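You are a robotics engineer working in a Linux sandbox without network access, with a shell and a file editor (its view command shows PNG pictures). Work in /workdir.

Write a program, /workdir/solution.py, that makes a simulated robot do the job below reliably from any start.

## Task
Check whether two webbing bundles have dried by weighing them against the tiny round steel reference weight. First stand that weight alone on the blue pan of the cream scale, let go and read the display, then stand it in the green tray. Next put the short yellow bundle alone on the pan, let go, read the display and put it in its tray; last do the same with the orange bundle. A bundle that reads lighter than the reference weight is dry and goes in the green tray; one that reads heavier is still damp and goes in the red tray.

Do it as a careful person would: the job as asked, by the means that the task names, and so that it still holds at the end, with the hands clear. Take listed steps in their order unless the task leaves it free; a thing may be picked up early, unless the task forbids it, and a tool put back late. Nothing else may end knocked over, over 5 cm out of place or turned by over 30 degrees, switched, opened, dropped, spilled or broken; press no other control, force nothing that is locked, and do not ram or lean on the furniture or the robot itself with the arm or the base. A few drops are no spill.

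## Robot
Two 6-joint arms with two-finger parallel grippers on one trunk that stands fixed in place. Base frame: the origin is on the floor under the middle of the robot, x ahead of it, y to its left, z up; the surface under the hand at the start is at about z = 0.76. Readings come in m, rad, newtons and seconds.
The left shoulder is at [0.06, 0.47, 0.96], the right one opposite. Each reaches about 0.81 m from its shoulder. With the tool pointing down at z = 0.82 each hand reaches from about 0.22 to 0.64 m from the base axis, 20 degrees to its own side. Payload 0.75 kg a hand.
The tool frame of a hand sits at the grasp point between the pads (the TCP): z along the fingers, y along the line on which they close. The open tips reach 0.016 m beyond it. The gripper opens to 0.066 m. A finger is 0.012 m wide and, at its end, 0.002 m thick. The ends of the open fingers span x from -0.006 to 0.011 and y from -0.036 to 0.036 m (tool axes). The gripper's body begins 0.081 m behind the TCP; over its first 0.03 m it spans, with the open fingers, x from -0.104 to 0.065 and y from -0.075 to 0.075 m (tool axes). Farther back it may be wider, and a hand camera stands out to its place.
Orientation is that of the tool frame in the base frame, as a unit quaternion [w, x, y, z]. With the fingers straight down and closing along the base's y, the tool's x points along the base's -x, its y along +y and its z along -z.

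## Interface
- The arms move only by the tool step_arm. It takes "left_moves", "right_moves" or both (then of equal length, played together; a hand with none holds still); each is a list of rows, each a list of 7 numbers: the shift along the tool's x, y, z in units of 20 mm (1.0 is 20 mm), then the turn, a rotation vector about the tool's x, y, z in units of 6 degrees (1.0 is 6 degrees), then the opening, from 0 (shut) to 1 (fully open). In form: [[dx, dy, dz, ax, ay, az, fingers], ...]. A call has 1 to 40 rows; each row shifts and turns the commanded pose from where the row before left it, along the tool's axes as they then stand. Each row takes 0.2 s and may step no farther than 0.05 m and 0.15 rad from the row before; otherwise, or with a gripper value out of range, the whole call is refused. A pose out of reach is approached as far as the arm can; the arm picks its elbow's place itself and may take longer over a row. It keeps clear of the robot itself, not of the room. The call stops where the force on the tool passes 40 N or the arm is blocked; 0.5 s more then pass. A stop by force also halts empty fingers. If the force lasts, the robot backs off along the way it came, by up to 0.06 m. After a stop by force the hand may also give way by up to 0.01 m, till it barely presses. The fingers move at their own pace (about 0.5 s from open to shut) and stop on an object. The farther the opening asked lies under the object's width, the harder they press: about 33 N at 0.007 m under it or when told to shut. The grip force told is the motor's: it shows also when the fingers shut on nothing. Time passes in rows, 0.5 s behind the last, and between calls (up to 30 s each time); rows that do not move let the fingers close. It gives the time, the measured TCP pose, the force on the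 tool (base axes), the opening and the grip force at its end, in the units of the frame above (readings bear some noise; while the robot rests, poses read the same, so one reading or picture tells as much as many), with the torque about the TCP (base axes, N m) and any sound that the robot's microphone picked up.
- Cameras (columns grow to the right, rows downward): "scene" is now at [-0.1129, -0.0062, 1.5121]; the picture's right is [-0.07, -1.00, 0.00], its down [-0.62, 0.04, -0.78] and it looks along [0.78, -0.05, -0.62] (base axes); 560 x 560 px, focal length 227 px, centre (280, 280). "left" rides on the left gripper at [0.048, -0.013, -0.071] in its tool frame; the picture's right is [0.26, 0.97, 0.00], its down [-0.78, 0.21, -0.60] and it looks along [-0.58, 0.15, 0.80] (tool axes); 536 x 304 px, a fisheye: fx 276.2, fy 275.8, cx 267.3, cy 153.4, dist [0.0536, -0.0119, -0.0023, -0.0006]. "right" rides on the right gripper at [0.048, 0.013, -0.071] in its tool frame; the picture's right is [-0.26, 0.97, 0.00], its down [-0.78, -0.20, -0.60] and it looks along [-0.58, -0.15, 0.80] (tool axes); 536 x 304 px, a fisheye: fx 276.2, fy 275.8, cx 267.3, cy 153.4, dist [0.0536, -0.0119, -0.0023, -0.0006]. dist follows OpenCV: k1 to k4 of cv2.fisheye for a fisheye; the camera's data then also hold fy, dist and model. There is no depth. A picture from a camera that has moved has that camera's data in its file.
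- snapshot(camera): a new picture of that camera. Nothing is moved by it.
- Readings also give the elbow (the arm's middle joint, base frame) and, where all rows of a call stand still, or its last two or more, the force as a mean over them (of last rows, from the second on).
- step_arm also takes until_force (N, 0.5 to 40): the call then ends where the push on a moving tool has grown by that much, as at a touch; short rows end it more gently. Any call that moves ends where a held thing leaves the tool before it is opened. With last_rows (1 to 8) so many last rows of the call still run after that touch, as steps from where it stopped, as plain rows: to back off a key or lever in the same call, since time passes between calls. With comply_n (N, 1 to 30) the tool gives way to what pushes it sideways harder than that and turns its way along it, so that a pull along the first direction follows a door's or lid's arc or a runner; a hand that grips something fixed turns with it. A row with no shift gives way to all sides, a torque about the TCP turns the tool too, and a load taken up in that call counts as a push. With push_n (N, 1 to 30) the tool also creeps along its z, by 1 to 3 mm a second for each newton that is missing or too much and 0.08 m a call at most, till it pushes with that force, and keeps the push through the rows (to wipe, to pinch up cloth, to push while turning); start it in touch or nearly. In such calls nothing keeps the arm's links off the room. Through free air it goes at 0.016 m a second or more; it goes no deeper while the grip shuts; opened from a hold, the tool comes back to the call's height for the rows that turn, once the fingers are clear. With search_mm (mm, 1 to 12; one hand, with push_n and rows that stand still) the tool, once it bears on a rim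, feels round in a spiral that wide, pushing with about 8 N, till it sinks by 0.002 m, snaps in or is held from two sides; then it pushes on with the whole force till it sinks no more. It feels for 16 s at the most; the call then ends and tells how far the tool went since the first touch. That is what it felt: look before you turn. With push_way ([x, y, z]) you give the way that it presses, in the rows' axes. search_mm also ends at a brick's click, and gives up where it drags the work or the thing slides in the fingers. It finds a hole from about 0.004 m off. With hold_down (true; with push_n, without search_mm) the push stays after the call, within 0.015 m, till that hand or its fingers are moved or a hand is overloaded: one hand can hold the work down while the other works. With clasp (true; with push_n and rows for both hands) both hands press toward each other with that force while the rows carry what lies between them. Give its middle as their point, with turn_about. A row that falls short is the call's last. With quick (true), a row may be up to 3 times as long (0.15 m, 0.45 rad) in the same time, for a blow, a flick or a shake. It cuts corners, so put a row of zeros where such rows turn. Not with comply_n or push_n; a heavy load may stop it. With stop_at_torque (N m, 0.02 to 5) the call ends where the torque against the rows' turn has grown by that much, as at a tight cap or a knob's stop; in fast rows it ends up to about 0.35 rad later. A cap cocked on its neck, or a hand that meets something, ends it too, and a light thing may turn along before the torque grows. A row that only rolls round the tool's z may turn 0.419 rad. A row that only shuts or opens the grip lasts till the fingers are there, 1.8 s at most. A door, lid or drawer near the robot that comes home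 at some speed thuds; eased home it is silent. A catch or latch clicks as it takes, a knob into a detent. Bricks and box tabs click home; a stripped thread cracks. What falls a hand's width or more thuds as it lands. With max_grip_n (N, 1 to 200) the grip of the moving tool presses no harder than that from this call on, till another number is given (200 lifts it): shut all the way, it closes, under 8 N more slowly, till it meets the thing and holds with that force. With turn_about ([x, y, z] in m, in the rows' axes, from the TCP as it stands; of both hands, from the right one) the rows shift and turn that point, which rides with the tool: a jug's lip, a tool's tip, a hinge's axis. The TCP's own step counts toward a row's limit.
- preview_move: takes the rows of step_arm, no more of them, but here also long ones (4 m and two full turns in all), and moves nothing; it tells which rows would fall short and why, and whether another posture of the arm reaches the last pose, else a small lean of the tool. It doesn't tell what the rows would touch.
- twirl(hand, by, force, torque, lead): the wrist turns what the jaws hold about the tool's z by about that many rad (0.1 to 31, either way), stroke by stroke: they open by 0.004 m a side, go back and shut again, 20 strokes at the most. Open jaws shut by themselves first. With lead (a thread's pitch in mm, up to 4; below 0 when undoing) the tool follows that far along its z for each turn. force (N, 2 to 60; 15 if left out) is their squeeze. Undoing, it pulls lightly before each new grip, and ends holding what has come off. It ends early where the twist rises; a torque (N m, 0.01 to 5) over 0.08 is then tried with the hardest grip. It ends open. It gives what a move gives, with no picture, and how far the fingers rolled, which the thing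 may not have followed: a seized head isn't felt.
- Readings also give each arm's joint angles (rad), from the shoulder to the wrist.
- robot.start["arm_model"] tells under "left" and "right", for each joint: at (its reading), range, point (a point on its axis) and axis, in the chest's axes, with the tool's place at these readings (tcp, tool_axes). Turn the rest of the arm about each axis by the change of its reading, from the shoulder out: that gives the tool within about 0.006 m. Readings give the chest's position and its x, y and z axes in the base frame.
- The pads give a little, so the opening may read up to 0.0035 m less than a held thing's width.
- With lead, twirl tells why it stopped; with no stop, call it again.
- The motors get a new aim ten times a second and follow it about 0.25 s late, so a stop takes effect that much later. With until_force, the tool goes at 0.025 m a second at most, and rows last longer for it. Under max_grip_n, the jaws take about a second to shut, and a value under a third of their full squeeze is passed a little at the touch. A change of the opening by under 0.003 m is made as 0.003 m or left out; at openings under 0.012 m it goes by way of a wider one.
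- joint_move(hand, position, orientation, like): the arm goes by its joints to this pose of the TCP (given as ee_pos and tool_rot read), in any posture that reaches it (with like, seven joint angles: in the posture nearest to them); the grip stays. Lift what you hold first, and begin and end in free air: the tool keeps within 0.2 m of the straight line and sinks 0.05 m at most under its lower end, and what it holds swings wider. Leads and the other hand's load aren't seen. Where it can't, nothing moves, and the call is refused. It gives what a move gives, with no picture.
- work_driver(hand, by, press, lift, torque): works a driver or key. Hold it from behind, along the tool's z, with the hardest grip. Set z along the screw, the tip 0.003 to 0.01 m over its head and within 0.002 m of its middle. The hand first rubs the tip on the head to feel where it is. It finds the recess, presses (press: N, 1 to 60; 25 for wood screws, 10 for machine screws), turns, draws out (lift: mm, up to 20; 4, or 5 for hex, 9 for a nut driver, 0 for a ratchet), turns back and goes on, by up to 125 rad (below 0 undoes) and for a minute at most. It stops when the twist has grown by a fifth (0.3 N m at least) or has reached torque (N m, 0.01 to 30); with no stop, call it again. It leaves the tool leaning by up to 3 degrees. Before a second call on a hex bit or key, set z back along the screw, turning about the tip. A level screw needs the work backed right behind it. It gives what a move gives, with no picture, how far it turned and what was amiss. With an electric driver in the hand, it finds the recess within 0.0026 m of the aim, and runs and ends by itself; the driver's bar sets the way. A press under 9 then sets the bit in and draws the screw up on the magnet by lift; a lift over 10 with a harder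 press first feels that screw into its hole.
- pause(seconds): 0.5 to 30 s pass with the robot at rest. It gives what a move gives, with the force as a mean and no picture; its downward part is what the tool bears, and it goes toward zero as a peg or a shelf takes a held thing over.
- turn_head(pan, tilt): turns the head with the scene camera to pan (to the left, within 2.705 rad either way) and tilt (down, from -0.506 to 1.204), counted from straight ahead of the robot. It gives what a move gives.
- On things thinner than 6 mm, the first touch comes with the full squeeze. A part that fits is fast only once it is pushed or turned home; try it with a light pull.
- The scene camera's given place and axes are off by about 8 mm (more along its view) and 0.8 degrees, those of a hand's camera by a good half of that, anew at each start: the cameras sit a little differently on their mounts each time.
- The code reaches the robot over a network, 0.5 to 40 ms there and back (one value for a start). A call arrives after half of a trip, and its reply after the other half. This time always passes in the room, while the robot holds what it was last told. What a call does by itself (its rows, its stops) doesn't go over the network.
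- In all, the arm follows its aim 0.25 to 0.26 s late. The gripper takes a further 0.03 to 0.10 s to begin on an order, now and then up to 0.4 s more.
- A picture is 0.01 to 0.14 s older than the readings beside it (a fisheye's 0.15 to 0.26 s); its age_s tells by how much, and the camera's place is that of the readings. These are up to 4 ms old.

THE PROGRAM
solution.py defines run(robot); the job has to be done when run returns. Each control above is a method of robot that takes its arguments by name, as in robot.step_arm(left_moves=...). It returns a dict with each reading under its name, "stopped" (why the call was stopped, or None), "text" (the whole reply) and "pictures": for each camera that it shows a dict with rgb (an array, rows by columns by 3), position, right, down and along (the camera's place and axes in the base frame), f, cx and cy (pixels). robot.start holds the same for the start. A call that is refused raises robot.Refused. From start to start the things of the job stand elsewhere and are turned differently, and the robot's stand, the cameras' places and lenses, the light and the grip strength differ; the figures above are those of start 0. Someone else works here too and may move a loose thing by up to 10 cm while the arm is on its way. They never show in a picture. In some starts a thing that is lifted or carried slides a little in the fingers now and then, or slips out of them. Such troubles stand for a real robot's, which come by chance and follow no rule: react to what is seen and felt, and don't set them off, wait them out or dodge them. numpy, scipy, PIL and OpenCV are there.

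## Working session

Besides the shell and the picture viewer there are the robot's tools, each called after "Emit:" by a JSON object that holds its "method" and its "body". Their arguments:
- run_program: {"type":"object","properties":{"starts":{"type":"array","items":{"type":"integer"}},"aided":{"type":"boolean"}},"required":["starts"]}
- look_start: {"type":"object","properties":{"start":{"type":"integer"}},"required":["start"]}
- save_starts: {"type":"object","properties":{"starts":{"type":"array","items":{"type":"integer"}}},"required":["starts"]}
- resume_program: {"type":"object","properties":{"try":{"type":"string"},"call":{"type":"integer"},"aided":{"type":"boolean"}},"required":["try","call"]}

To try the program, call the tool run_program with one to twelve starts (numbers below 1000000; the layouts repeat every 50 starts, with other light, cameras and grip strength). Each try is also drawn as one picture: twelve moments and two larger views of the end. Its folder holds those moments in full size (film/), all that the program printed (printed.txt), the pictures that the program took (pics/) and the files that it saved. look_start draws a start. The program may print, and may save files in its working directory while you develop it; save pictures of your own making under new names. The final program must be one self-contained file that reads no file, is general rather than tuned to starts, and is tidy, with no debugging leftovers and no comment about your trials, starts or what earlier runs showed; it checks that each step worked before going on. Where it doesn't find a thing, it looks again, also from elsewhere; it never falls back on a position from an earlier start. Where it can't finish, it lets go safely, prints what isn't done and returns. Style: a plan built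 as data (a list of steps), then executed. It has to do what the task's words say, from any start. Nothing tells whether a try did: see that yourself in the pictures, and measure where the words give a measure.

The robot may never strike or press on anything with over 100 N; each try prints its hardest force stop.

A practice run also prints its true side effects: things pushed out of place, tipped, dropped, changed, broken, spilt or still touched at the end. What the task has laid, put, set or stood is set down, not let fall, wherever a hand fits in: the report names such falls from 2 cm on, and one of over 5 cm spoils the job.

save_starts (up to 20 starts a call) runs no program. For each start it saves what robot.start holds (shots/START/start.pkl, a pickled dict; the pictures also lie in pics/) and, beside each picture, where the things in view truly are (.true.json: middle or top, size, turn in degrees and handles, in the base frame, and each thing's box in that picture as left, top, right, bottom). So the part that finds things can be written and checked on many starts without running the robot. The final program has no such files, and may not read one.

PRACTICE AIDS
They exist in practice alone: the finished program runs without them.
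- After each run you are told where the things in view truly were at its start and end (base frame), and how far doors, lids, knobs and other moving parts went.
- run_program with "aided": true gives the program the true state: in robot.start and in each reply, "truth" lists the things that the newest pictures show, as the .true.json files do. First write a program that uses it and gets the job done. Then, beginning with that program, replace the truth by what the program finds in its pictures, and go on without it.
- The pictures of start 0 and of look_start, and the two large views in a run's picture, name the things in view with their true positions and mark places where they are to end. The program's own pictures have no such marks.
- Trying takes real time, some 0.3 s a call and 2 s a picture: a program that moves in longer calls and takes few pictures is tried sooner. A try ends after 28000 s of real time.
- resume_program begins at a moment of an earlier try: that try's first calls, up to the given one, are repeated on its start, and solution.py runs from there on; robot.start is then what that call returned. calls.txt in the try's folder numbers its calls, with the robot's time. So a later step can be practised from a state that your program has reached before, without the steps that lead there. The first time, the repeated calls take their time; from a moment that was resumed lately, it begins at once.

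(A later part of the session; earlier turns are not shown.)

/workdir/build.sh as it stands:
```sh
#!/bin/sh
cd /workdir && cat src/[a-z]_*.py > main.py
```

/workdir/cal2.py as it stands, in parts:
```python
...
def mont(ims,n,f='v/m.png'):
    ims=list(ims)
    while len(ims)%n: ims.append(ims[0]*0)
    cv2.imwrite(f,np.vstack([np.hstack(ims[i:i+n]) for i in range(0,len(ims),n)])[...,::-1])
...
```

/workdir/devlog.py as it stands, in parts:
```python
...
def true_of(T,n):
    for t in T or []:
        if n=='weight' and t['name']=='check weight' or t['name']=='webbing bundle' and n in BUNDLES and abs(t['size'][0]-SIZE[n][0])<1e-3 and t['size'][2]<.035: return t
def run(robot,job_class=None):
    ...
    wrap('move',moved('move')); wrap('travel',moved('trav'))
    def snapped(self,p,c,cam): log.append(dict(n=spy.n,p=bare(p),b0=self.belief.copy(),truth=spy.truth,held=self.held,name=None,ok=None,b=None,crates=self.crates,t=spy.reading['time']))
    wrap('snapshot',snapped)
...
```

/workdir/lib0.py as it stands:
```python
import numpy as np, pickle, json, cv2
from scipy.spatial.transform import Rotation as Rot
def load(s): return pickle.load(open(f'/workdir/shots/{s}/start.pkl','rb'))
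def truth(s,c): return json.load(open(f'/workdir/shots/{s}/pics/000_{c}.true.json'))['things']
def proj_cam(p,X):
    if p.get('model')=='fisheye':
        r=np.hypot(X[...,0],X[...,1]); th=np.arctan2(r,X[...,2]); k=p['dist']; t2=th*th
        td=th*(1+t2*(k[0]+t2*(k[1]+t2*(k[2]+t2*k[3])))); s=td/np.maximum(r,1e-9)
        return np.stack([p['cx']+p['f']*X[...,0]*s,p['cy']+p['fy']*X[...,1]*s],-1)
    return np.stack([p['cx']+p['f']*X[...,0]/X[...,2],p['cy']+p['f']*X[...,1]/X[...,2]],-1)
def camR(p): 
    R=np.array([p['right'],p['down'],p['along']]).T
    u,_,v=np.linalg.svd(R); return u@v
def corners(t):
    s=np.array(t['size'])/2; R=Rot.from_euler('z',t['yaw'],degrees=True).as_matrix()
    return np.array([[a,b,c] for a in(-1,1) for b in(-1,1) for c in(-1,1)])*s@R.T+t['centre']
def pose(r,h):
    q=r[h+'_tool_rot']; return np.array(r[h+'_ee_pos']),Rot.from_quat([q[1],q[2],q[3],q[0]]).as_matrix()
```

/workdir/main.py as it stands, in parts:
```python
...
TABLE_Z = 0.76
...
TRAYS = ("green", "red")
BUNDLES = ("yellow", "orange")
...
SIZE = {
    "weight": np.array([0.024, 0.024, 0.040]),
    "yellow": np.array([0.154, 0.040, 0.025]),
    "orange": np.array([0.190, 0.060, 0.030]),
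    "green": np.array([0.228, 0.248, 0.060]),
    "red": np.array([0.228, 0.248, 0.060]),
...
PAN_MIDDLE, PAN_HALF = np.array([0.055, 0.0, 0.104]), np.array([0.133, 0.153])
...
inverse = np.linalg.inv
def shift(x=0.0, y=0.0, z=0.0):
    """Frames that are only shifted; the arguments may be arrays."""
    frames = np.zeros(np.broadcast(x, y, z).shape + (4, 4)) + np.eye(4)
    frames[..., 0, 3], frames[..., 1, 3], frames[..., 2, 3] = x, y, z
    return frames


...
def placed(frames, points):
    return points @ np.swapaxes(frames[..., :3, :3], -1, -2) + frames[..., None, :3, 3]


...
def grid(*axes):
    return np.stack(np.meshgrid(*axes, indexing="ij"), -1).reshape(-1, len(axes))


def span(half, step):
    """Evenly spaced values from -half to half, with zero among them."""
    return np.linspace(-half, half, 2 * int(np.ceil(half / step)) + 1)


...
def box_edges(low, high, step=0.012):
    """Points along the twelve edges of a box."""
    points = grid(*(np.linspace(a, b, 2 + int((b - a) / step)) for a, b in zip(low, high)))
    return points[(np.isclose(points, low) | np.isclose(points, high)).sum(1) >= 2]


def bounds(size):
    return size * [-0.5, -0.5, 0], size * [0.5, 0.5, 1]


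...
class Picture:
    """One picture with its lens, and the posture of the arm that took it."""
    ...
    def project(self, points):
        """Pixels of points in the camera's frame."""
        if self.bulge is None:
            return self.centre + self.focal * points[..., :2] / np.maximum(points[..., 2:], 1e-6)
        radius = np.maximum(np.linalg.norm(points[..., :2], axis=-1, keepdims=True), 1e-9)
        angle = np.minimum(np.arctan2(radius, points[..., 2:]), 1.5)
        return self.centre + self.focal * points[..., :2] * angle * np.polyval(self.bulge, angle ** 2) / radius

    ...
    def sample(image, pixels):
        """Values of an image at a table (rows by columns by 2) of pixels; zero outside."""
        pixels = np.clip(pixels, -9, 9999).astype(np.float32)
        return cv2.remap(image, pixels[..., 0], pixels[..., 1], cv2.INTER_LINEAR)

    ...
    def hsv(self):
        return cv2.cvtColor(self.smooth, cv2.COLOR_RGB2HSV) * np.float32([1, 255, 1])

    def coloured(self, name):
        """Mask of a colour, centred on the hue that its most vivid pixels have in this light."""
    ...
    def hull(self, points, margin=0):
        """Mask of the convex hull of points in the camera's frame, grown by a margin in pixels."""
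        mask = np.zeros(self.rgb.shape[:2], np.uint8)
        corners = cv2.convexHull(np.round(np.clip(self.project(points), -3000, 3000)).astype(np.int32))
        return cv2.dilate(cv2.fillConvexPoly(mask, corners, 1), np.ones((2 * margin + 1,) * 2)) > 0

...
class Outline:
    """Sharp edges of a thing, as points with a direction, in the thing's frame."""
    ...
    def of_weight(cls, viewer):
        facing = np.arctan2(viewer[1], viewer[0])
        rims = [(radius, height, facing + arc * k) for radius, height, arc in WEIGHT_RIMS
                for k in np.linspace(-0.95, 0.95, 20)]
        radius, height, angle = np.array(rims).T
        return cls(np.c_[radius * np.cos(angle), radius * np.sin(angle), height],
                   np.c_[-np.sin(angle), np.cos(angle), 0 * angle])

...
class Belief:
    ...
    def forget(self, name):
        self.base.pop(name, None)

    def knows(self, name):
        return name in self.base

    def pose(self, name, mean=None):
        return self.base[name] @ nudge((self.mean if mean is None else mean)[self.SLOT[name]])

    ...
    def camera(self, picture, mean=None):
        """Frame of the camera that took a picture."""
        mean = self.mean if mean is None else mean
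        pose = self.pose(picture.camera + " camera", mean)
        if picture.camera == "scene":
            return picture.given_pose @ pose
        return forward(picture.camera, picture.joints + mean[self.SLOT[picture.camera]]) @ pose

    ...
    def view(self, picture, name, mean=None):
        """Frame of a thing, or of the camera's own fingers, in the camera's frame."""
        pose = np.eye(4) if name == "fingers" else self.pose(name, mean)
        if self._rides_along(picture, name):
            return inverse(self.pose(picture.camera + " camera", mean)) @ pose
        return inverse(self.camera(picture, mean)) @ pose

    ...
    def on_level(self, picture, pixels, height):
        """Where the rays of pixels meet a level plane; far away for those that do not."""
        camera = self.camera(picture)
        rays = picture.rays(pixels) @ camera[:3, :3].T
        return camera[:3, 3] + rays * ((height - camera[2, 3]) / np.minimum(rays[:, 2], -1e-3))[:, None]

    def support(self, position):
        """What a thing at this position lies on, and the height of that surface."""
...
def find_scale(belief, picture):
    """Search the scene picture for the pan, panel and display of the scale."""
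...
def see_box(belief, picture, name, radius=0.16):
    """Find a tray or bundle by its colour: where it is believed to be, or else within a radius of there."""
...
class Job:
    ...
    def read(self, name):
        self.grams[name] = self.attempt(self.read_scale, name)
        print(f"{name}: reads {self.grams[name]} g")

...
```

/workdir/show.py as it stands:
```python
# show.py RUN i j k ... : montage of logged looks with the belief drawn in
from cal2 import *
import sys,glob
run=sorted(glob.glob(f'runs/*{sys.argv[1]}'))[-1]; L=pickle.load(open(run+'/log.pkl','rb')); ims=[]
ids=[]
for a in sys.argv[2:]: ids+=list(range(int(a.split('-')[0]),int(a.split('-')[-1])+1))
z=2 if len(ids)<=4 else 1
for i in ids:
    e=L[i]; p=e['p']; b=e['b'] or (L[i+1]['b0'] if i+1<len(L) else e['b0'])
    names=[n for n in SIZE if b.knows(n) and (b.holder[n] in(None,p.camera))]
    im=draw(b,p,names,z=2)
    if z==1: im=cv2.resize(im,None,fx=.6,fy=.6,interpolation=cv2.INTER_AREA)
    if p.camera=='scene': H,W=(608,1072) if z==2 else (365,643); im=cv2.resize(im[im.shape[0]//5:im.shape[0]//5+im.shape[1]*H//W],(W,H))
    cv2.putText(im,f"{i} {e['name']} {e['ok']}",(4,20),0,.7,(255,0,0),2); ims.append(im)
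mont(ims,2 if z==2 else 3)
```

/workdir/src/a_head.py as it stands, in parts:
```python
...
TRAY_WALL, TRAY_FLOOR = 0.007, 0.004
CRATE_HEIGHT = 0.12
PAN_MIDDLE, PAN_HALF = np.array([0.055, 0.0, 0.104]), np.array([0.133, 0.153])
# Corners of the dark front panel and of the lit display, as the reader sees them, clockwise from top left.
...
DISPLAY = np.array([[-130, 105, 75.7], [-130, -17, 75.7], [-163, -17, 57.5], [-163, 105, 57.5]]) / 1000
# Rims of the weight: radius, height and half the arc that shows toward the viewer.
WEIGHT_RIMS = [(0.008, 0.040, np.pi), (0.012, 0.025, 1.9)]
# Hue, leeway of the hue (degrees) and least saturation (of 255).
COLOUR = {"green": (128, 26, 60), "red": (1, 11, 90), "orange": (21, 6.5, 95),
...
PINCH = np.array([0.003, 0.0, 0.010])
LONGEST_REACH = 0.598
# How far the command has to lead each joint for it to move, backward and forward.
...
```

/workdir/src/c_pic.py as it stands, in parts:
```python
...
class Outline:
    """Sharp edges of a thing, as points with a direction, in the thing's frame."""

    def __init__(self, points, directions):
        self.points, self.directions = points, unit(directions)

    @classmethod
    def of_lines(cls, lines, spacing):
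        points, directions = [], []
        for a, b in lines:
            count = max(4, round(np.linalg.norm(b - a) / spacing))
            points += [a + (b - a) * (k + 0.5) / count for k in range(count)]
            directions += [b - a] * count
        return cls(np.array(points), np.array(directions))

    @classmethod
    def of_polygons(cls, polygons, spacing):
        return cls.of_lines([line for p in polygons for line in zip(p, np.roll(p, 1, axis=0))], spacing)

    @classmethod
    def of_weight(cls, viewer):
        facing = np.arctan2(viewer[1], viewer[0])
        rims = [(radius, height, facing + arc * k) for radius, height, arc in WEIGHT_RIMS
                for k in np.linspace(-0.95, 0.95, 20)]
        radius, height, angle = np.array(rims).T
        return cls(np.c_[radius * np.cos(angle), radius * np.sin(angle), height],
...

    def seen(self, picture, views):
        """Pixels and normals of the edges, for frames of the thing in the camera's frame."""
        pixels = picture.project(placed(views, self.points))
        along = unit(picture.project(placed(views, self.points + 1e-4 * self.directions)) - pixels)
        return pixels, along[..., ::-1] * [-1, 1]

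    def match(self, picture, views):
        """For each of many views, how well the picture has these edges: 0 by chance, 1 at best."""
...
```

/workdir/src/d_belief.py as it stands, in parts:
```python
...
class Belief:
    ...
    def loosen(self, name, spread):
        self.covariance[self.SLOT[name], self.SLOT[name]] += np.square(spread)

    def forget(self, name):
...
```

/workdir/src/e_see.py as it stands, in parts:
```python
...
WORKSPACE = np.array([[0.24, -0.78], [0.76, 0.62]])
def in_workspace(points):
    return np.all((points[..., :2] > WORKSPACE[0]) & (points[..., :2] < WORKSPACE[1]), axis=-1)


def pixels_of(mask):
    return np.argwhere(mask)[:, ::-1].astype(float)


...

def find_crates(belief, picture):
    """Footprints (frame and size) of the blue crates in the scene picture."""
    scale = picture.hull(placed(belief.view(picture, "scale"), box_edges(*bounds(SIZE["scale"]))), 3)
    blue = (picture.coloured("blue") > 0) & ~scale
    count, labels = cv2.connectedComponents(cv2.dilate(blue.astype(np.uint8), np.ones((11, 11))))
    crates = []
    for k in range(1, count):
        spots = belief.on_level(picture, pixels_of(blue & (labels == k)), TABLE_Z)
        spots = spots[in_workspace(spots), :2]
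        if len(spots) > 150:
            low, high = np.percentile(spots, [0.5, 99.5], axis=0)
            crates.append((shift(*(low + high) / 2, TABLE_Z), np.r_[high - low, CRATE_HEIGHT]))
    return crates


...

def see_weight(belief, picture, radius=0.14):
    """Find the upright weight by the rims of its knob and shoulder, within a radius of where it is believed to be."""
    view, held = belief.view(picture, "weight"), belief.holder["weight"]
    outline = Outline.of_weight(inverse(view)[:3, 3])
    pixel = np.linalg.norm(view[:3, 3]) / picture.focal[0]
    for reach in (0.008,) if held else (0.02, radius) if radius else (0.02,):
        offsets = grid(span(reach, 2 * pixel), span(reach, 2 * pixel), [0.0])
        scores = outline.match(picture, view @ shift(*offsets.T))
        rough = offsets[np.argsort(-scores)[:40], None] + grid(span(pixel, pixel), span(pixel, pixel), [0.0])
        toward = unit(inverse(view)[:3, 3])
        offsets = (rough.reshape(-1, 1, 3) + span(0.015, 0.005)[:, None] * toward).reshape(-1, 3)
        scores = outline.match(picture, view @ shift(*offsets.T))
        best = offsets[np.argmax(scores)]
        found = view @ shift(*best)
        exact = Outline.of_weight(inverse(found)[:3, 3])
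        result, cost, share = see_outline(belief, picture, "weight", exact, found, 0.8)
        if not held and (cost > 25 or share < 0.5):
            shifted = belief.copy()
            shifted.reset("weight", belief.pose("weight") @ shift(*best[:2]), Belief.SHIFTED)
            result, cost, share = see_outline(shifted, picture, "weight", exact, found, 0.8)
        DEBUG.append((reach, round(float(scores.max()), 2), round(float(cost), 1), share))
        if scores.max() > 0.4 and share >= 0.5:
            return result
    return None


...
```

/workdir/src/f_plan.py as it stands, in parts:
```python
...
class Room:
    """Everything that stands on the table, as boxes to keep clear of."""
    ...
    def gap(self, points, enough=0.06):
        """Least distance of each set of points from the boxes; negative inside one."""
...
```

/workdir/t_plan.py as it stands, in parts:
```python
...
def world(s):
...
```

```bash
cd /workdir && cat cal2.py dev.py && ls runs runs/008_start0 && python show.py 008_start0 2 3 10 15
```

```text
from main import *
import main
from lib0 import load,truth,pose
import pickle
from dev import find
np.set_printoptions(suppress=True,precision=4,linewidth=200)
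def mkpic(e):
    if e['cam']=='scene': return Picture('scene',e['pic'])
    h=e['cam']; return Picture(h,e['pic'],joints_for(h,frame(*pose(e['r'],h))),e['r'][h+'_opening'])
def base(D):
    b=Belief(); st=D['start']; T=st['truth']
    for h in HANDS: b.reset(h+' camera',inverse(frame(*pose(st,h)))@Picture(h,st['pictures'][h]).given_pose,[.004,.004,.005,.006,.006,.006])
    for n,tn in (('green','green pass tray'),('red','red reject tray')):
        t=find(T,tn)['top']; b.reset(n,shift(t[0],t[1],.76),[3e-4]*6)
    t=find(T,'counting scale pan')['top']; b.reset('scale',shift(t[0]-.055,t[1],.76),[3e-4]*6)
    for n,L in (('yellow',.154),('orange',.19)):
        t=find(T,'webbing bundle',L); b.reset(n,shift(*t['centre'][:2],.76)@turn('z',np.radians(t['yaw'])),[3e-4]*5+[.006])
    t=find(T,'check weight'); b.reset('weight',shift(*t['centre'][:2],.76),[3e-4]*6)
    for h in HANDS:
        for e in D['log']:
            if e['kind']=='snap' and e['cam']==h and e['h']==h and e['r'][h+'_opening']>.065:
                r=see_fingers(b,mkpic(e)); print(h,e['tag'],None if r is None else r.mean[r.SLOT[h+' camera']]*1000)
                if r: b=r; break
    return b
def draw(b,p,names,im=None,z=2):
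    im=cv2.resize(p.rgb,None,fx=z,fy=z,interpolation=cv2.INTER_CUBIC)
    for n in names:
        if n!='fingers' and not b.knows(n): continue
        V=b.view(p,n)
        if n=='fingers': P=FINGERS.points
        elif n=='weight': P=Outline.of_weight(inverse(V)[:3,3]).points
        elif n=='scale': P=np.vstack([SCALE_TOP.points,SCALE_FRONT.points])
        else: C=CORNERS[n]; P=np.vstack([np.linspace(C[i],C[j],25) for i,j in BOX_EDGES])
        Q=placed(V,P)
        for u,v in p.project(Q[Q[:,2]>0.01]):
            if abs(u)<2000 and abs(v)<2000: cv2.circle(im,(int((u+.5)*z),int((v+.5)*z)),1,(255,0,255),-1)
    return im
def mont(ims,n,f='v/m.png'):
    ims=list(ims)
    while len(ims)%n: ims.append(ims[0]*0)
    cv2.imwrite(f,np.vstack([np.hstack(ims[i:i+n]) for i in range(0,len(ims),n)])[...,::-1])
if __name__=='__main__':
  import time
  D=pickle.load(open('runs/007_start3/log.pkl','rb')); b0=base(D); ims=[]
  for e in D['log']:
    if e['kind']=='snap' and e['tag'] in('w0','w1','w2','y0','y1','y2'):
        p=mkpic(e); b=b0; t=time.time()
        for n in ('green','yellow'):
            r=see_box(b,p,n); print(e['tag'],n,r is not None,end=' '); b=r or b
        print(time.time()-t)
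        if e['tag'][0]=='w': r=see_weight(b,p); print(DEBUG); DEBUG.clear(); b=r or b
        ims.append(draw(b,p,['green','yellow','weight','fingers']))
  mont(ims,2)
import numpy as np, pickle
from scipy.spatial.transform import Rotation as Rot
def rv(w): return Rot.from_rotvec(w).as_matrix()
def lg(R): return Rot.from_matrix(R).as_rotvec()
def pose(r,h):
    q=r[h+'_tool_rot']; return np.array(r[h+'_ee_pos']),Rot.from_quat([q[1],q[2],q[3],q[0]]).as_matrix()
def ori(az,tilt):
    return (Rot.from_euler('z',az,degrees=True)*Rot.from_euler('y',180-tilt,degrees=True)).as_matrix()
J=[0,1,3,4,5,6]
class Kin:
    def __init__(s,start,h):
        m=start['arm_model'][h]; C=np.array(start['chest axes']).T; c=np.array(start['chest position'])
        s.at=np.array(m['at'])[J]; s.pt=np.array(m['point'])[J]@C.T+c; s.ax=np.array(m['axis'])[J]@C.T; s.ax/=np.linalg.norm(s.ax,axis=1)[:,None]
        s.tcp=C@m['tcp']+c; s.R=Rot.from_matrix(C@np.array(m['tool_axes']).T).as_matrix(); s.rng=np.array(m['range'])[J]
    def fk(s,q):
        R=np.eye(3); t=np.zeros(3); P=[];A=[]
        Rs=Rot.from_rotvec(s.ax*(q-s.at)[:,None]).as_matrix()
        for i in range(6):
            P.append(R@s.pt[i]+t); A.append(R@s.ax[i])
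            t=t+R@(s.pt[i]-Rs[i]@s.pt[i]); R=R@Rs[i]
        p=R@s.tcp+t; A=np.array(A)
        return p,R@s.R,np.vstack([np.cross(A,p-np.array(P)).T,A.T])
    def ik(s,p,R,q):
        q=np.array(q,float)
        for _ in range(40):
            a,B,Jm=s.fk(q); e=np.r_[p-a,lg(R@B.T)]
            if np.abs(e).max()<1e-5: break
            d=Jm.T@np.linalg.solve(Jm@Jm.T+1e-5*np.eye(6),e); q+=d*min(1,0.4/np.abs(d).max())
        return q
def rows(p0,R0,p1,R1,g,step=0.03,ang=0.12):
    w=lg(R0.T@R1)
    n=max(1,int(np.ceil(max(np.linalg.norm(p1-p0)/step,np.linalg.norm(w)/ang))))
    out=[];R=R0
    for i in range(n):
        out.append([*(R.T@(p1-p0)/n/0.02),*(w/n/np.radians(6)),g]); R=R@rv(w/n)
    return [[float(x) for x in r] for r in out]
class Arm:
    def __init__(s,robot,h,log):
        s.robot,s.h,s.log=robot,h,log; s.p,s.R=pose(robot.start,h); s.g=1; s.r=robot.start; s.kin=Kin(robot.start,h)
    def m(s): return pose(s.r,s.h)
    def go(s,p1,R1=None,g=None,tag='',step=0.03,**kw):
        h=s.h; p1=np.array(p1,float); R1=s.R if R1 is None else R1; s.g=s.g if g is None else g
        r=s.robot.step_arm(**{h+'_moves':rows(s.p,s.R,p1,R1,s.g,step)},**kw); s.p,s.R=p1,R1; s.r=r
        m,Rm=pose(r,h)
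        print(h[0],tag,'t',r['time'],'at',np.round(m,3),'err',np.round((m-s.p)*1000,1),np.round(np.degrees(lg(Rm@s.R.T)),1),'F',r[h+'_contact_force'],r[h+'_opening'],r[h+'_gripper_force'],r['stopped'] or '')
        s.log.append(dict(kind='move',h=h,tag=tag,p=s.p,R=s.R,r=r))
        if r['stopped']: s.p,s.R=m,Rm
        return r
    def to(s,p,R=None,n=2,**kw):
        s.go(p,R,**kw)
        for _ in range(n): s.go(s.p+np.array(p)-s.m()[0],tag='corr')
    def snap(s,tag,cam=None):
        r=s.robot.snapshot(camera=cam or s.h); s.log.append(dict(kind='snap',h=s.h,cam=cam or s.h,tag=tag,pic=r['pictures'][cam or s.h],r=s.r,truth=r.get('truth'))); return r
def find(T,name,L=None):
    for t in T:
        if t['name']==name and (L is None or abs(t['size'][0]-L)<1e-3 and t['size'][2]<0.035): return t
def Rz(a): return rv([0,0,a])
def Ry(a): return rv([0,a,0])
SG={'right':np.ones(6),'left':np.array([-1,1,1,-1,1,-1.])}
SH={'right':np.array([0.06,-0.47,0.96]),'left':np.array([0.06,0.47,0.96])}
L1=np.hypot(0.3,0.06); A1=np.arctan2(0.06,0.3)
def afk(h,q):
    q=q*SG[h]; R=Rz(q[0])@Ry(q[1]+q[2]); w=SH[h]+Rz(q[0])@Ry(q[1])@[0.06,0,0.3]+R@[0,0,0.3]
    R=R@Rz(q[3])@Ry(q[4])@Rz(q[5]); return w+0.2*R[:,2],R
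def aik(h,p,R):
    w=p-0.2*R[:,2]-SH[h]; d=np.linalg.norm(w); c=(d*d-L1*L1-0.09)/(2*L1*0.3)
    if c>1: return None
    b=np.arccos(c); q1=np.arctan2(w[1],w[0]); q2=np.arctan2(np.hypot(w[0],w[1]),w[2])-np.arctan2(0.3*np.sin(b),L1+0.3*np.cos(b))-A1; q3=b+A1
    M=(Rz(q1)@Ry(q2+q3)).T@R
    return np.array([q1,q2,q3,np.arctan2(M[1,2],M[0,2]),np.arccos(M[2,2]),np.arctan2(M[2,1],-M[2,0])])*SG[h]
def lookp(h,target,az,tilt,dist,a=20):
    R=ori(az,tilt); c=np.array([0.048,0.013 if h=='right' else -0.013,-0.071]); a=np.radians(a)
    d=np.array([-np.sin(a),-0.1 if h=='right' else 0.1,np.cos(a)]); d/=np.linalg.norm(d)
    return np.array(target)-R@(c+dist*d),R
def ok(h,p,R):
    q=aik(h,np.array(p,float),R); return q is not None and q[2]>0.5 and 0.25<q[4]<2.1 and abs(q[5])<2.9
def anchor(a,p,R):
    x,y,z,w=Rot.from_matrix(R).as_quat()
    a.r=a.robot.joint_move(hand=a.h,position=[float(v) for v in p],orientation=[float(v) for v in (w,x,y,z)]); a.p,a.R=np.array(p,float),R
    print('anchor',a.m()[0]-a.p,a.r['time'],a.r['text'].split('\n')[-1])
    a.log.append(dict(kind='move',h=a.h,tag='anchor',p=a.p,R=a.R,r=a.r))
runs:
002_start1
005_start0
006_start1
007_start2
007_start3
008_start0

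runs/008_start0:
calls.txt
film
film.png
log.pkl
pics
printed.txt
solution.py
```

View /workdir/v/m.png

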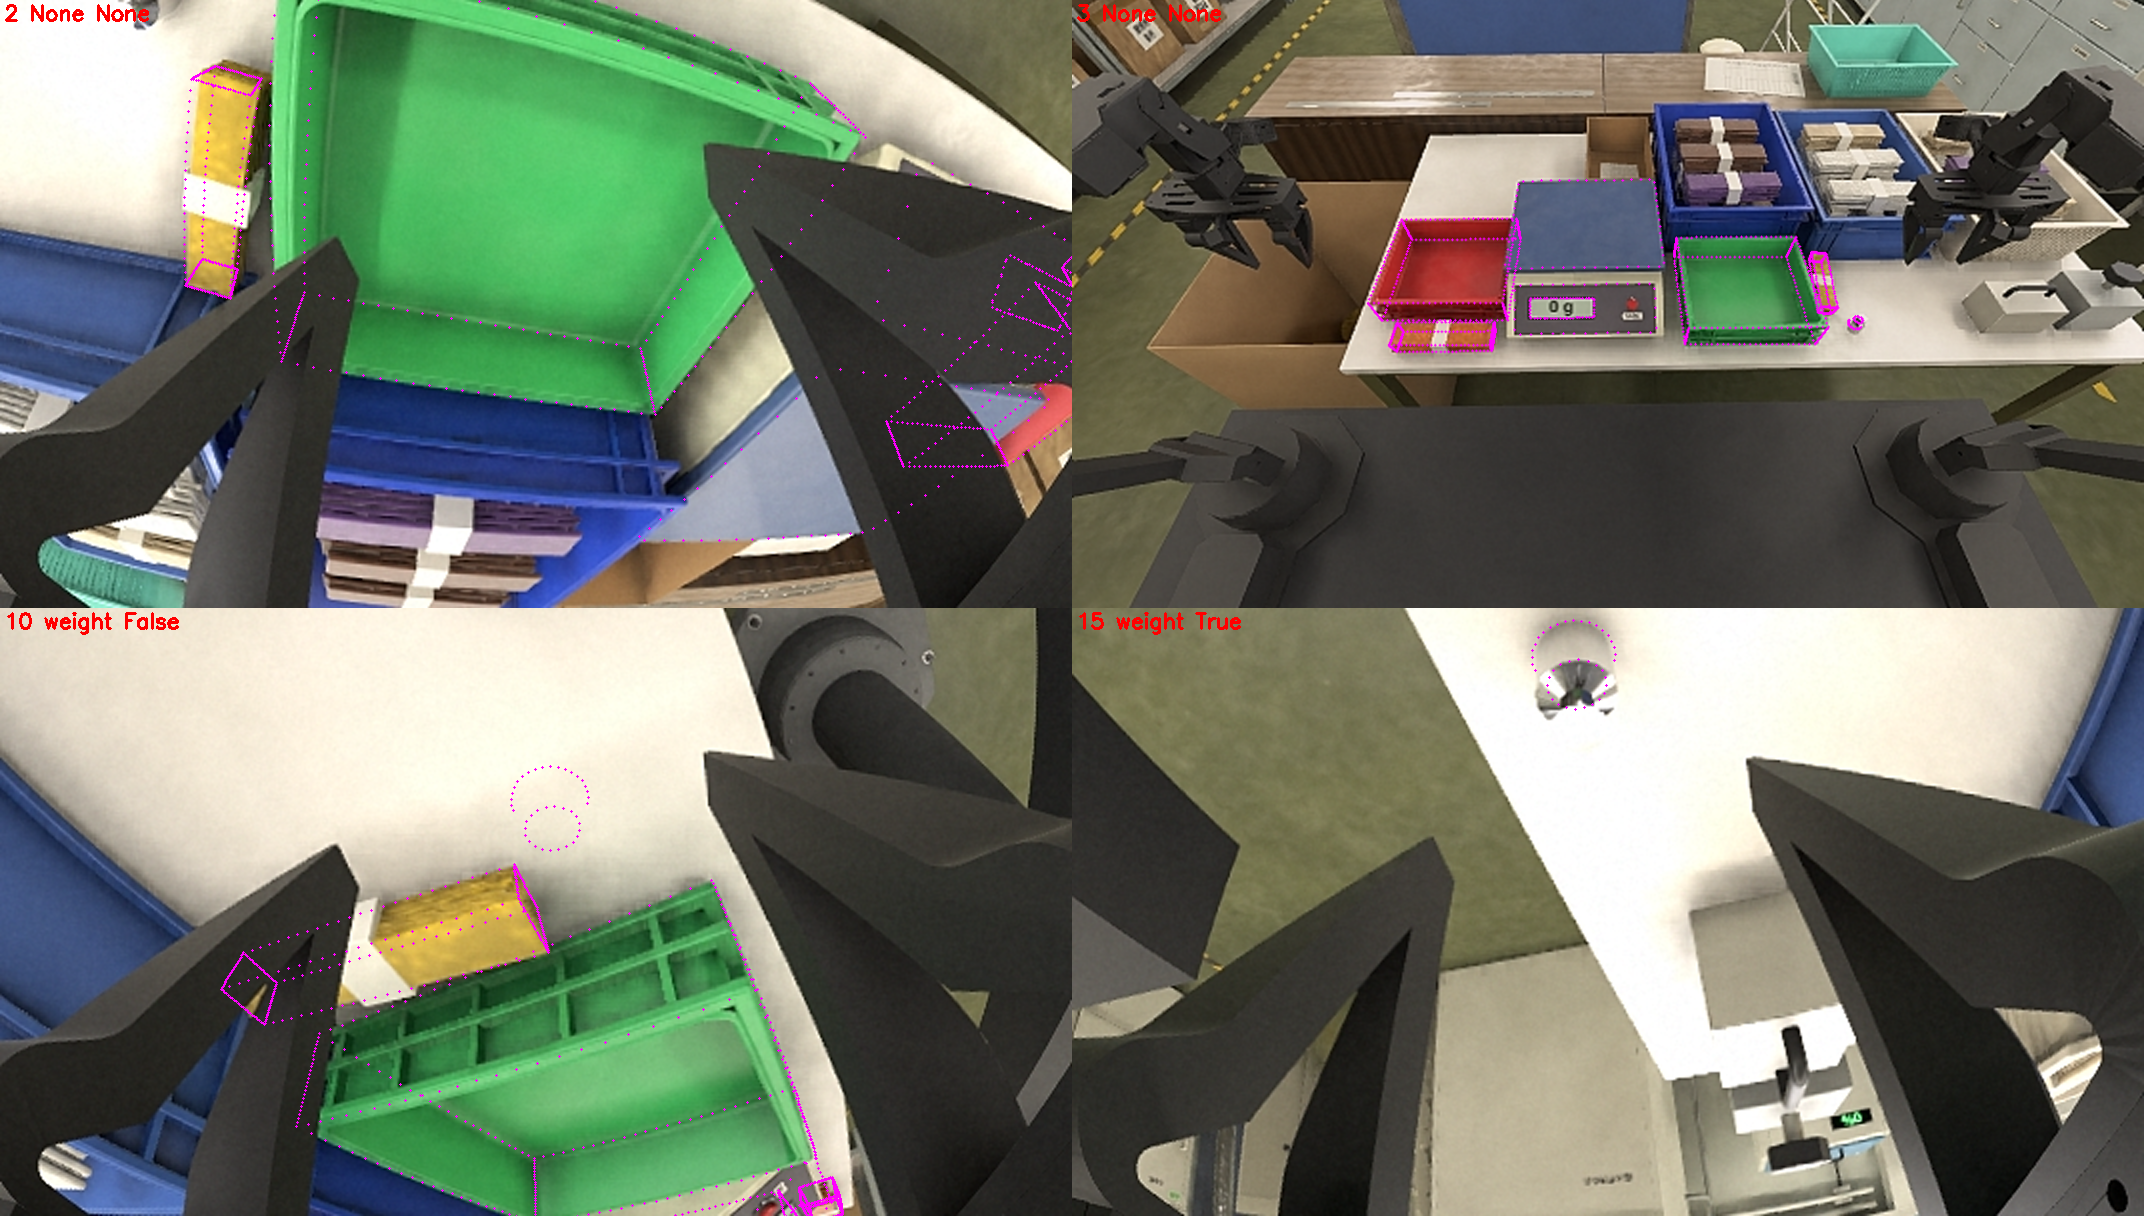

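```bash
cd /workdir && cat > wc.py <<'E'
from cal2 import *
import glob,sys
from devlog import true_of
ims=[]
for run in sys.argv[1:]:
  L=pickle.load(open(sorted(glob.glob(f'runs/*{run}'))[-1]+'/log.pkl','rb'))
  for i,e in enumerate(L):
    t=true_of(e['truth'],'weight')
    if e['p'].camera=='scene' or e['name']!='weight' or not e['ok']: continue
    b=e['b']; p=e['p']; V=b.view(p,'weight'); c=p.project(placed(V,np.array([[0,0,.02]])))[0]; r=int(.034*276/np.linalg.norm(V[:3,3]))
    z=130/r
    M=np.array([[z,0,130-z*c[0]],[0,z,130-z*c[1]]]); im=cv2.warpAffine(p.rgb,M,(260,260),flags=cv2.INTER_CUBIC)
    for u,v in p.project(placed(V,Outline.of_weight(inverse(V)[:3,3]).points))@M[:,:2].T+M[:,2]: cv2.circle(im,(int(u),int(v)),1,(255,0,255),-1)
    cv2.putText(im,f"{i}",(4,20),0,.7,(255,0,0),2); ims.append(im)
mont(ims,7)
print(t)
E
python wc.py 008_start0
```

```text
{'name': 'check weight', 'centre': [0.469, -0.204, 0.784], 'size': [0.024, 0.024, 0.04], 'yaw': -69.0, 'tilt': 0, 'foot_top_z': [0.764, 0.804]}
```

View /workdir/v/m.png

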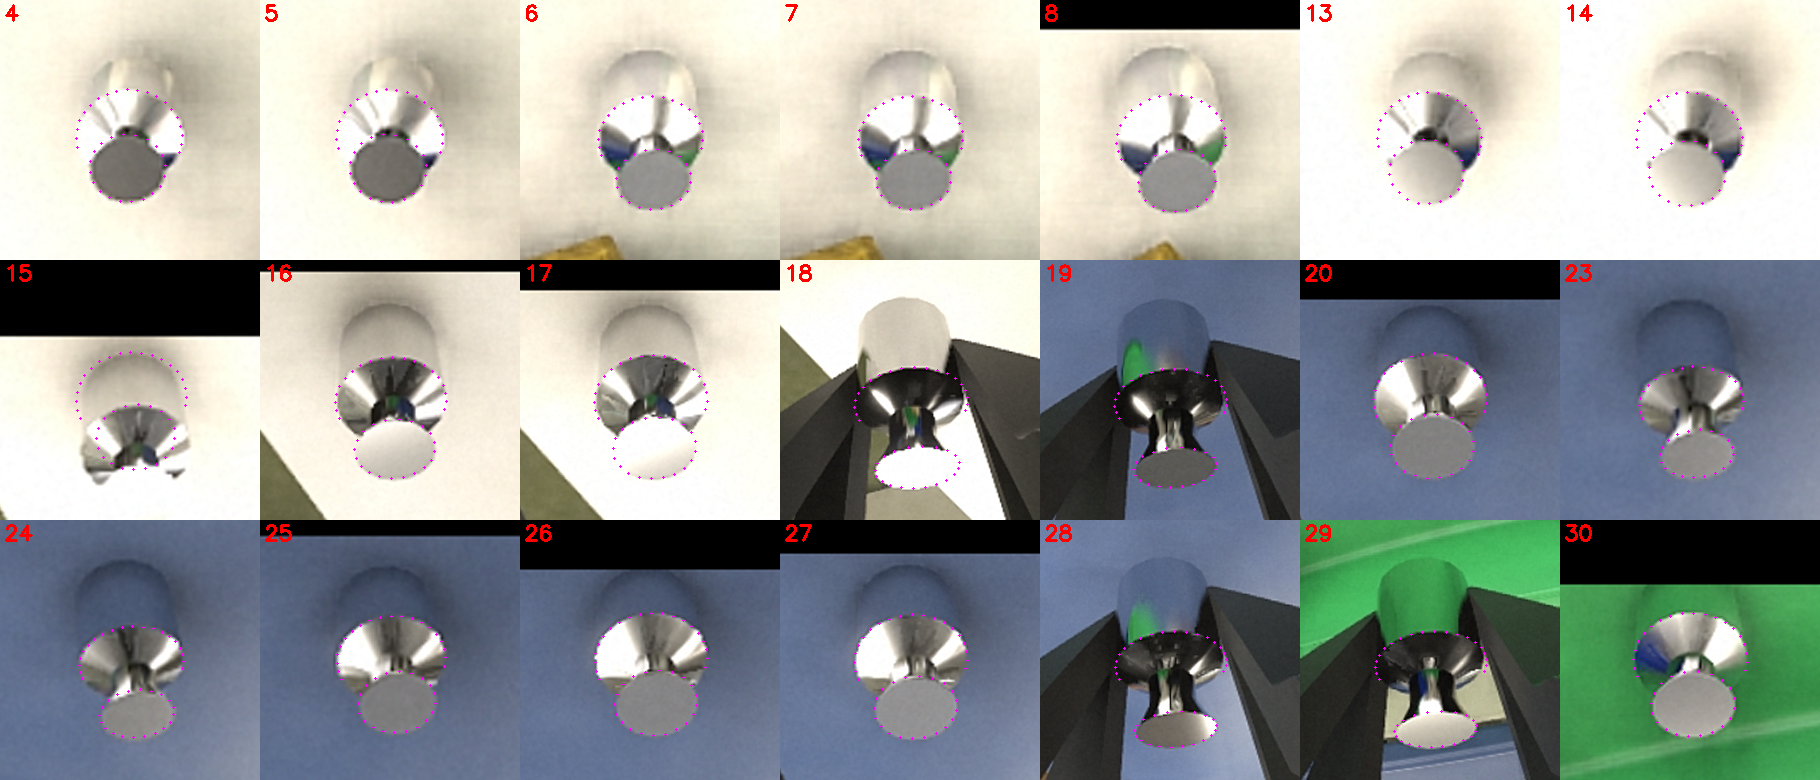

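```bash
cd /workdir && cat > ed1.py <<'E'
import re
def sub(f,a,b,n=1):
    s=open('src/'+f).read(); assert s.count(a)>=1,(f,a); assert n==0 or s.count(a)==n,(f,a,s.count(a)); open('src/'+f,'w').write(s.replace(a,b))
def between(f,a,b,new):
    s=open('src/'+f).read(); i=s.index(a); j=s.index(b,i+1) if b else len(s); open('src/'+f,'w').write(s[:i]+new+s[j:])
E
cat > e1.py <<'E'
from ed1 import *
sub('a_head.py','''# Rims of the weight: radius, height and half the arc that shows toward the viewer.
WEIGHT_RIMS = [(0.008, 0.040, np.pi), (0.012, 0.025, 1.9)]
''','''# Rings of the weight: radius, height, half the arc that shows toward the viewer, and a number of points.
KNOB_RIM, SHOULDER_RIM, FOOT_RIM = (0.008, 0.040, np.pi, 20), (0.012, 0.025, 1.9, 20), (0.012, 0.0, 1.2, 6)
# Its polished shoulder mirrors the room as streaks that run up toward the neck.
STREAKS, STREAK_RISE = (0.008, 0.028, 1.9, 16), 0.7
''')
sub('a_head.py','CRATE_HEIGHT = 0.12\n','''# Crates stand behind the trays; other gear takes up the bench from this far beside the outer tray's middle.
CLUTTER_HEIGHT, FREE_BESIDE_TRAY = 0.12, 0.46
''')
sub('a_head.py','LONGEST_REACH = 0.598','LONGEST_REACH = 0.59')
between('c_pic.py','''    @classmethod
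    def of_weight''','    def seen(','''    @classmethod
    def of_weight(cls, view, rings):
        viewer, points, directions = inverse(view)[:3, 3], [], []
        for ring in rings:
            radius, height, arc, count = ring
            for angle in np.arctan2(viewer[1], viewer[0]) + arc * np.linspace(-0.95, 0.95, count):
                x, y = np.cos(angle), np.sin(angle)
                points.append([radius * x, radius * y, height])
                directions.append([-x, -y, STREAK_RISE] if ring is STREAKS else [-y, x, 0])
        return cls(np.array(points), np.array(directions))

''')
sub('d_belief.py','''        self.covariance[self.SLOT[name], self.SLOT[name]] += np.square(spread)
''','''        """Grow less sure of a part. The weight is round, so its turn about its own axis is left alone."""
        spread = np.r_[spread[:5], 1e-5] if name == "weight" else spread
        self.covariance[self.SLOT[name], self.SLOT[name]] += np.square(spread)
''')
sub('e_see.py','''    outline = Outline.of_weight(inverse(view)[:3, 3])
''','''    outline = Outline.of_weight(view, (KNOB_RIM, SHOULDER_RIM, FOOT_RIM, STREAKS))
''')
sub('e_see.py','Outline.of_weight(inverse(found)[:3, 3])','Outline.of_weight(found, (KNOB_RIM, SHOULDER_RIM))')
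sub('e_see.py','CRATE_HEIGHT','CLUTTER_HEIGHT')
E
python e1.py && ./build.sh && sed -i 's/Outline.of_weight(inverse(V)\[:3,3\])/Outline.of_weight(V,(KNOB_RIM,SHOULDER_RIM))/' cal2.py wc.py && cat > ws.py <<'E'
# score of the true place against the best false one, for several weight models
from cal2 import *
import glob,sys
from devlog import true_of
models={'old':(KNOB_RIM,SHOULDER_RIM),'streak':(KNOB_RIM,SHOULDER_RIM,STREAKS),'all':(KNOB_RIM,SHOULDER_RIM,FOOT_RIM,STREAKS)}
for run in sys.argv[1:]:
  L=pickle.load(open(sorted(glob.glob(f'runs/*{run}'))[-1]+'/log.pkl','rb'))
  for i,e in enumerate(L):
    if e['p'].camera=='scene' or e['name']!='weight' or e['held']: continue
    b=e['b']; p=e['p']; V=b.view(p,'weight'); px=np.linalg.norm(V[:3,3])/276; s=''
    for k,m in models.items():
        O=Outline.of_weight(V,m)
        off=grid(span(.08,1.5*px),span(.08,1.5*px),[0.]); sc=O.match(p,V@shift(*off.T))
        near=grid(span(.003,px),span(.003,px),span(.002,.002)); t=O.match(p,V@shift(*near.T)).max()
        far=np.linalg.norm(off,axis=1)>.005; j=np.argmax(sc*far)
        s+=' | %s %.2f false %.2f at %3.0f'%(k,t,sc[j],1e3*np.linalg.norm(off[j]))
    print(i,e['ok'],s)
E
python ws.py 008_start0
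```

```text
4 True  | old 0.60 false 0.33 at  67 | streak 0.58 false 0.23 at  67 | all 0.55 false 0.23 at  67
5 True  | old 0.58 false 0.31 at  56 | streak 0.54 false 0.24 at  10 | all 0.53 false 0.24 at  10
6 True  | old 0.67 false 0.37 at  57 | streak 0.64 false 0.25 at  80 | all 0.64 false 0.23 at  80
7 True  | old 0.66 false 0.37 at  57 | streak 0.64 false 0.24 at  79 | all 0.64 false 0.24 at  57
8 True  | old 0.74 false 0.35 at  13 | streak 0.68 false 0.22 at  75 | all 0.68 false 0.19 at  59
9 False  | old 0.07 false 0.38 at  87 | streak 0.05 false 0.27 at  87 | all 0.04 false 0.22 at  87
10 False  | old 0.04 false 0.35 at  76 | streak 0.03 false 0.24 at  76 | all 0.03 false 0.24 at  57
11 False  | old 0.02 false 0.35 at  58 | streak 0.01 false 0.25 at  81 | all 0.01 false 0.22 at  81
13 True  | old 0.57 false 0.44 at  14 | streak 0.51 false 0.31 at  14 | all 0.52 false 0.29 at  14
14 True  | old 0.53 false 0.45 at  15 | streak 0.49 false 0.30 at  15 | all 0.49 false 0.27 at  15
15 True  | old 0.47 false 0.38 at   6 | streak 0.28 false 0.40 at  13 | all 0.26 false 0.40 at  13
16 True  | old 0.76 false 0.36 at  15 | streak 0.73 false 0.21 at  91 | all 0.72 false 0.19 at  90
17 True  | old 0.66 false 0.32 at  13 | streak 0.64 false 0.22 at  14 | all 0.63 false 0.21 at  16
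20 True  | old 0.75 false 0.25 at  15 | streak 0.70 false 0.19 at  69 | all 0.67 false 0.19 at  69
23 True  | old 0.64 false 0.31 at  19 | streak 0.62 false 0.21 at  82 | all 0.61 false 0.20 at   5
24 True  | old 0.61 false 0.31 at  19 | streak 0.62 false 0.20 at  82 | all 0.62 false 0.17 at  82
25 True  | old 0.68 false 0.28 at  14 | streak 0.65 false 0.18 at  80 | all 0.63 false 0.18 at  16
26 True  | old 0.72 false 0.23 at  74 | streak 0.63 false 0.22 at  75 | all 0.59 false 0.20 at  75
27 True  | old 0.66 false 0.22 at  14 | streak 0.60 false 0.22 at  71 | all 0.58 false 0.19 at  71
30 True  | old 0.86 false 0.25 at  15 | streak 0.73 false 0.22 at  15 | all 0.67 false 0.20 at  15
73 False  | old 0.21 false 0.31 at  45 | streak 0.15 false 0.18 at  46 | all 0.15 false 0.20 at  46
74 False  | old 0.06 false 0.30 at  70 | streak 0.05 false 0.21 at  70 | all 0.03 false 0.19 at  70
76 False  | old 0.09 false 0.27 at  25 | streak 0.08 false 0.21 at  55 | all 0.07 false 0.20 at  25
77 False  | old 0.00 false 0.34 at  53 | streak 0.03 false 0.26 at  53 | all 0.02 false 0.26 at  53
80 False  | old 0.08 false 0.22 at  38 | streak 0.07 false 0.17 at  29 | all 0.06 false 0.15 at  29
81 False  | old 0.05 false 0.36 at  48 | streak 0.04 false 0.25 at  48 | all 0.03 false 0.23 at  48
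82 False  | old 0.17 false 0.27 at  51 | streak 0.14 false 0.20 at  83 | all 0.13 false 0.21 at  83
83 False  | old 0.06 false 0.28 at  72 | streak 0.03 false 0.17 at  79 | all 0.02 false 0.18 at  71
85 False  | old 0.04 false 0.32 at  46 | streak 0.04 false 0.20 at  47 | all 0.04 false 0.18 at  47
86 False  | old 0.02 false 0.35 at  50 | streak 0.03 false 0.25 at  50 | all 0.03 false 0.23 at  50
89 False  | old 0.07 false 0.22 at  34 | streak 0.06 false 0.15 at  82 | all 0.06 false 0.14 at  81
90 False  | old 0.07 false 0.35 at  49 | streak 0.05 false 0.24 at  49 | all 0.04 false 0.22 at  49
92 False  | old 0.03 false 0.24 at  57 | streak 0.04 false 0.17 at  58 | all 0.03 false 0.15 at  73
93 False  | old 0.02 false 0.35 at  47 | streak 0.03 false 0.24 at  47 | all 0.03 false 0.22 at  47
```

```bash
cd /workdir && cat > e2.py <<'E'
from ed1 import *
sub('e_see.py','scores.max() > 0.4 and','scores.max() > 0.34 and')
between('e_see.py','def find_crates','def see_weight','''def find_clutter(belief, picture):
    """Boxes (frame and size) for the blue crates in the scene picture, and for the gear beside the work."""
    scale = picture.hull(placed(belief.view(picture, "scale"), box_edges(*bounds(SIZE["scale"]))), 3)
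    blue = (picture.coloured("blue") > 0) & ~scale
    count, labels = cv2.connectedComponents(cv2.dilate(blue.astype(np.uint8), np.ones((11, 11))))
    edge = min(belief.pose(name)[1, 3] for name in TRAYS) - FREE_BESIDE_TRAY
    areas = [[(WORKSPACE[0, 0], edge - 0.4), (WORKSPACE[1, 0], edge)]]
    for k in range(1, count):
        spots = belief.on_level(picture, pixels_of(blue & (labels == k)), TABLE_Z)
        spots = spots[in_workspace(spots), :2]
        if len(spots) > 150:
            areas.append(np.percentile(spots, [0.5, 99.5], axis=0))
    return [(shift(*(low + high) / 2, TABLE_Z), np.r_[high - low, CLUTTER_HEIGHT]) for low, high in np.array(areas)]


def weight_spots(belief, clutter, picture, near=None):
    """Places where the scene picture has a small colourless glint on a plain ground, likeliest first."""
    ground = cv2.medianBlur(picture.rgb, 15).astype(np.float32)
    glint = np.linalg.norm(picture.smooth - ground, axis=2) * (picture.hsv[..., 1] < 70)
    glint = cv2.GaussianBlur(glint, (0, 0), 1.2)
    peaks = pixels_of((glint == cv2.dilate(glint, np.ones((7, 7)))) & (glint > 8))
    angles = np.linspace(0, 2 * np.pi, 16, endpoint=False)
    around = picture.sample(picture.smooth, peaks[:, None] + 8 * np.c_[np.cos(angles), np.sin(angles)])
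    unrest = np.median(np.linalg.norm(around - picture.sample(ground, peaks[:, None]), axis=2), axis=1)
    scores = picture.sample(glint, peaks[None])[0] / (unrest + 12)
    room, found = Room(belief, clutter, without=("weight", "table")), []
    for level in (TABLE_Z, TABLE_Z + PAN_MIDDLE[2]):
        for spot, score in zip(belief.on_level(picture, peaks, level + 0.03), scores):
            height = belief.support(spot)[1]
            sight = np.linspace(spot, belief.camera(picture)[:3, 3], 80)
            if in_workspace(spot) and abs(height - level) < 0.01 and room.gap(sight) > 0:
                distance = 0 if near is None else np.linalg.norm(spot[:2] - near[:2])
                found.append((score / (1 + (distance / 0.2) ** 2), (*spot[:2], height)))
    return [spot for _, spot in sorted(found, reverse=True)]


''')
for f in ('f_plan.py','h_job.py'):
    sub(f,'crates','clutter',0)
E
python e2.py && ./build.sh && sed -i 's/self\.crates/self.clutter/g' devlog.py && ls m*.py an*.py && cat m6.py | head -40
```

```text
an1.py
an2.py
m1.py
m2.py
m3.py
m4.py
m5.py
m6.py
main.py
meas.py
mont.py
from cal2 import *
from t_plan import world
ims=[]
for s in [0,5,9,12,14,19,27,33,41,44,46,49]:
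    d=load(s)['pictures']['scene']; p=Picture('scene',d); b,_=world(s); dy=b.pose('green')[1,3]
    x,y=np.meshgrid(np.arange(.75,.22,-.002),np.arange(.9,-.85,-.002)+dy,indexing='ij')
    im=p.sample(p.rgb,p.project(placed(inverse(p.given_pose),np.dstack([x,y,0*x+.76]))))
    im[::25,::5]=(255,0,0); im[::5,::50]=(255,0,0); ims.append(im)
mont(ims,2)
```

```bash
cd /workdir && cat > t_spots.py <<'E'
from cal2 import *
from t_plan import world
from devlog import true_of
import glob,sys,time
rk=[]
for s in range(50):
    p=Picture('scene',load(s)['pictures']['scene']); b,_=world(s); w=b.pose('weight')[:3,3]; b.forget('weight')
    b=find_scale(b,p) or b
    for n in TRAYS+BUNDLES: b=see_box(b,p,n) or b
    t=time.time(); S=weight_spots(b,find_clutter(b,p),p); d=[np.linalg.norm(np.array(x)-w) for x in S]
    rk.append((s,int(np.argmin(d)),int(min(d)*1e3),len(S)))
print([r for r in rk if r[1]>0 or r[2]>20],np.mean([r[2] for r in rk]),time.time()-t)
for run in sys.argv[1:]:
  L=pickle.load(open(sorted(glob.glob(f'runs/*{run}'))[-1]+'/log.pkl','rb'))
  for i,e in enumerate(L):
    if e['p'].camera!='scene' or not e['b0'].knows('scale'): continue
    b=e['b0']; p=e['p']; t=true_of(e['truth'],'weight')
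    if not t: print(i,'hidden'); continue
    S=weight_spots(b,find_clutter(b,p),p); d=[np.linalg.norm(np.array(x[:2])-t['centre'][:2]) for x in S]
    print(i,t['centre'],np.argmin(d),int(min(d)*1e3),len(S))
E
python t_spots.py 008_start0
```

```text
[(1, 2, 4, 124), (3, 9, 12, 102), (4, 5, 10, 83), (5, 3, 10, 100), (6, 2, 9, 95), (7, 3, 9, 95), (8, 3, 16, 63), (9, 2, 11, 77), (11, 5, 11, 121), (12, 3, 11, 77), (13, 6, 9, 93), (14, 15, 10, 101), (15, 5, 12, 96), (16, 11, 11, 83), (17, 5, 10, 81), (18, 7, 11, 122), (19, 2, 8, 131), (20, 5, 12, 134), (21, 4, 10, 94), (22, 4, 12, 80), (23, 5, 11, 112), (24, 9, 12, 114), (25, 4, 12, 108), (26, 2, 13, 108), (27, 14, 6, 104), (28, 4, 16, 87), (29, 15, 3, 99), (30, 6, 15, 77), (31, 6, 11, 81), (32, 2, 9, 107), (33, 3, 10, 110), (35, 6, 13, 88), (36, 2, 13, 86), (37, 6, 10, 72), (38, 2, 10, 94), (39, 12, 11, 91), (40, 14, 11, 85), (41, 3, 10, 87), (42, 2, 12, 68), (43, 2, 8, 82), (45, 5, 15, 78), (46, 6, 11, 110), (47, 4, 10, 73), (48, 5, 11, 103), (49, 31, 4, 106)] 10.6 0.22915387153625488
3 [0.365, -0.493, 0.78] 0 8 61
12 [0.334, -0.577, 0.78] 0 12 63
71 [0.469, -0.204, 0.784] 2 9 68
72 [0.469, -0.204, 0.784] 2 8 79
75 [0.469, -0.204, 0.784] 2 11 74
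78 [0.469, -0.204, 0.784] 2 8 67
79 [0.469, -0.204, 0.784] 2 7 84
84 [0.469, -0.204, 0.784] 0 9 76
87 [0.469, -0.204, 0.784] 2 9 70
88 [0.469, -0.204, 0.784] 2 5 71
91 [0.469, -0.204, 0.784] 2 8 73
```

```bash
cd /workdir && cat > v_spots.py <<'E'
from cal2 import *
from t_plan import world
import glob
ims=[]
def one(b,p):
    S=np.array(weight_spots(b,find_clutter(b,p),p))[:8]; uv=p.project(placed(inverse(b.camera(p)),S+[0,0,.03]))
    im=cv2.resize(p.rgb,None,fx=2,fy=2,interpolation=cv2.INTER_CUBIC)
    for k,(u,v) in enumerate(uv): cv2.circle(im,(int(2*u),int(2*v)),12,(255,0,255),1); cv2.putText(im,str(k),(int(2*u)+10,int(2*v)-8),0,.6,(255,0,255),2)
    v0=int(2*uv[:,1].mean()); ims.append(im[v0-170:v0+150,100:1050])
for s in (14,27,29,49,3):
    p=Picture('scene',load(s)['pictures']['scene']); b,_=world(s); b.forget('weight')
    b=find_scale(b,p) or b
    for n in TRAYS+BUNDLES: b=see_box(b,p,n) or b
    one(b,p)
L=pickle.load(open('runs/008_start0/log.pkl','rb')); one(L[71]['b0'],L[71]['p'])
mont(ims,2)
E
python v_spots.py
```

```text
(no output)
```

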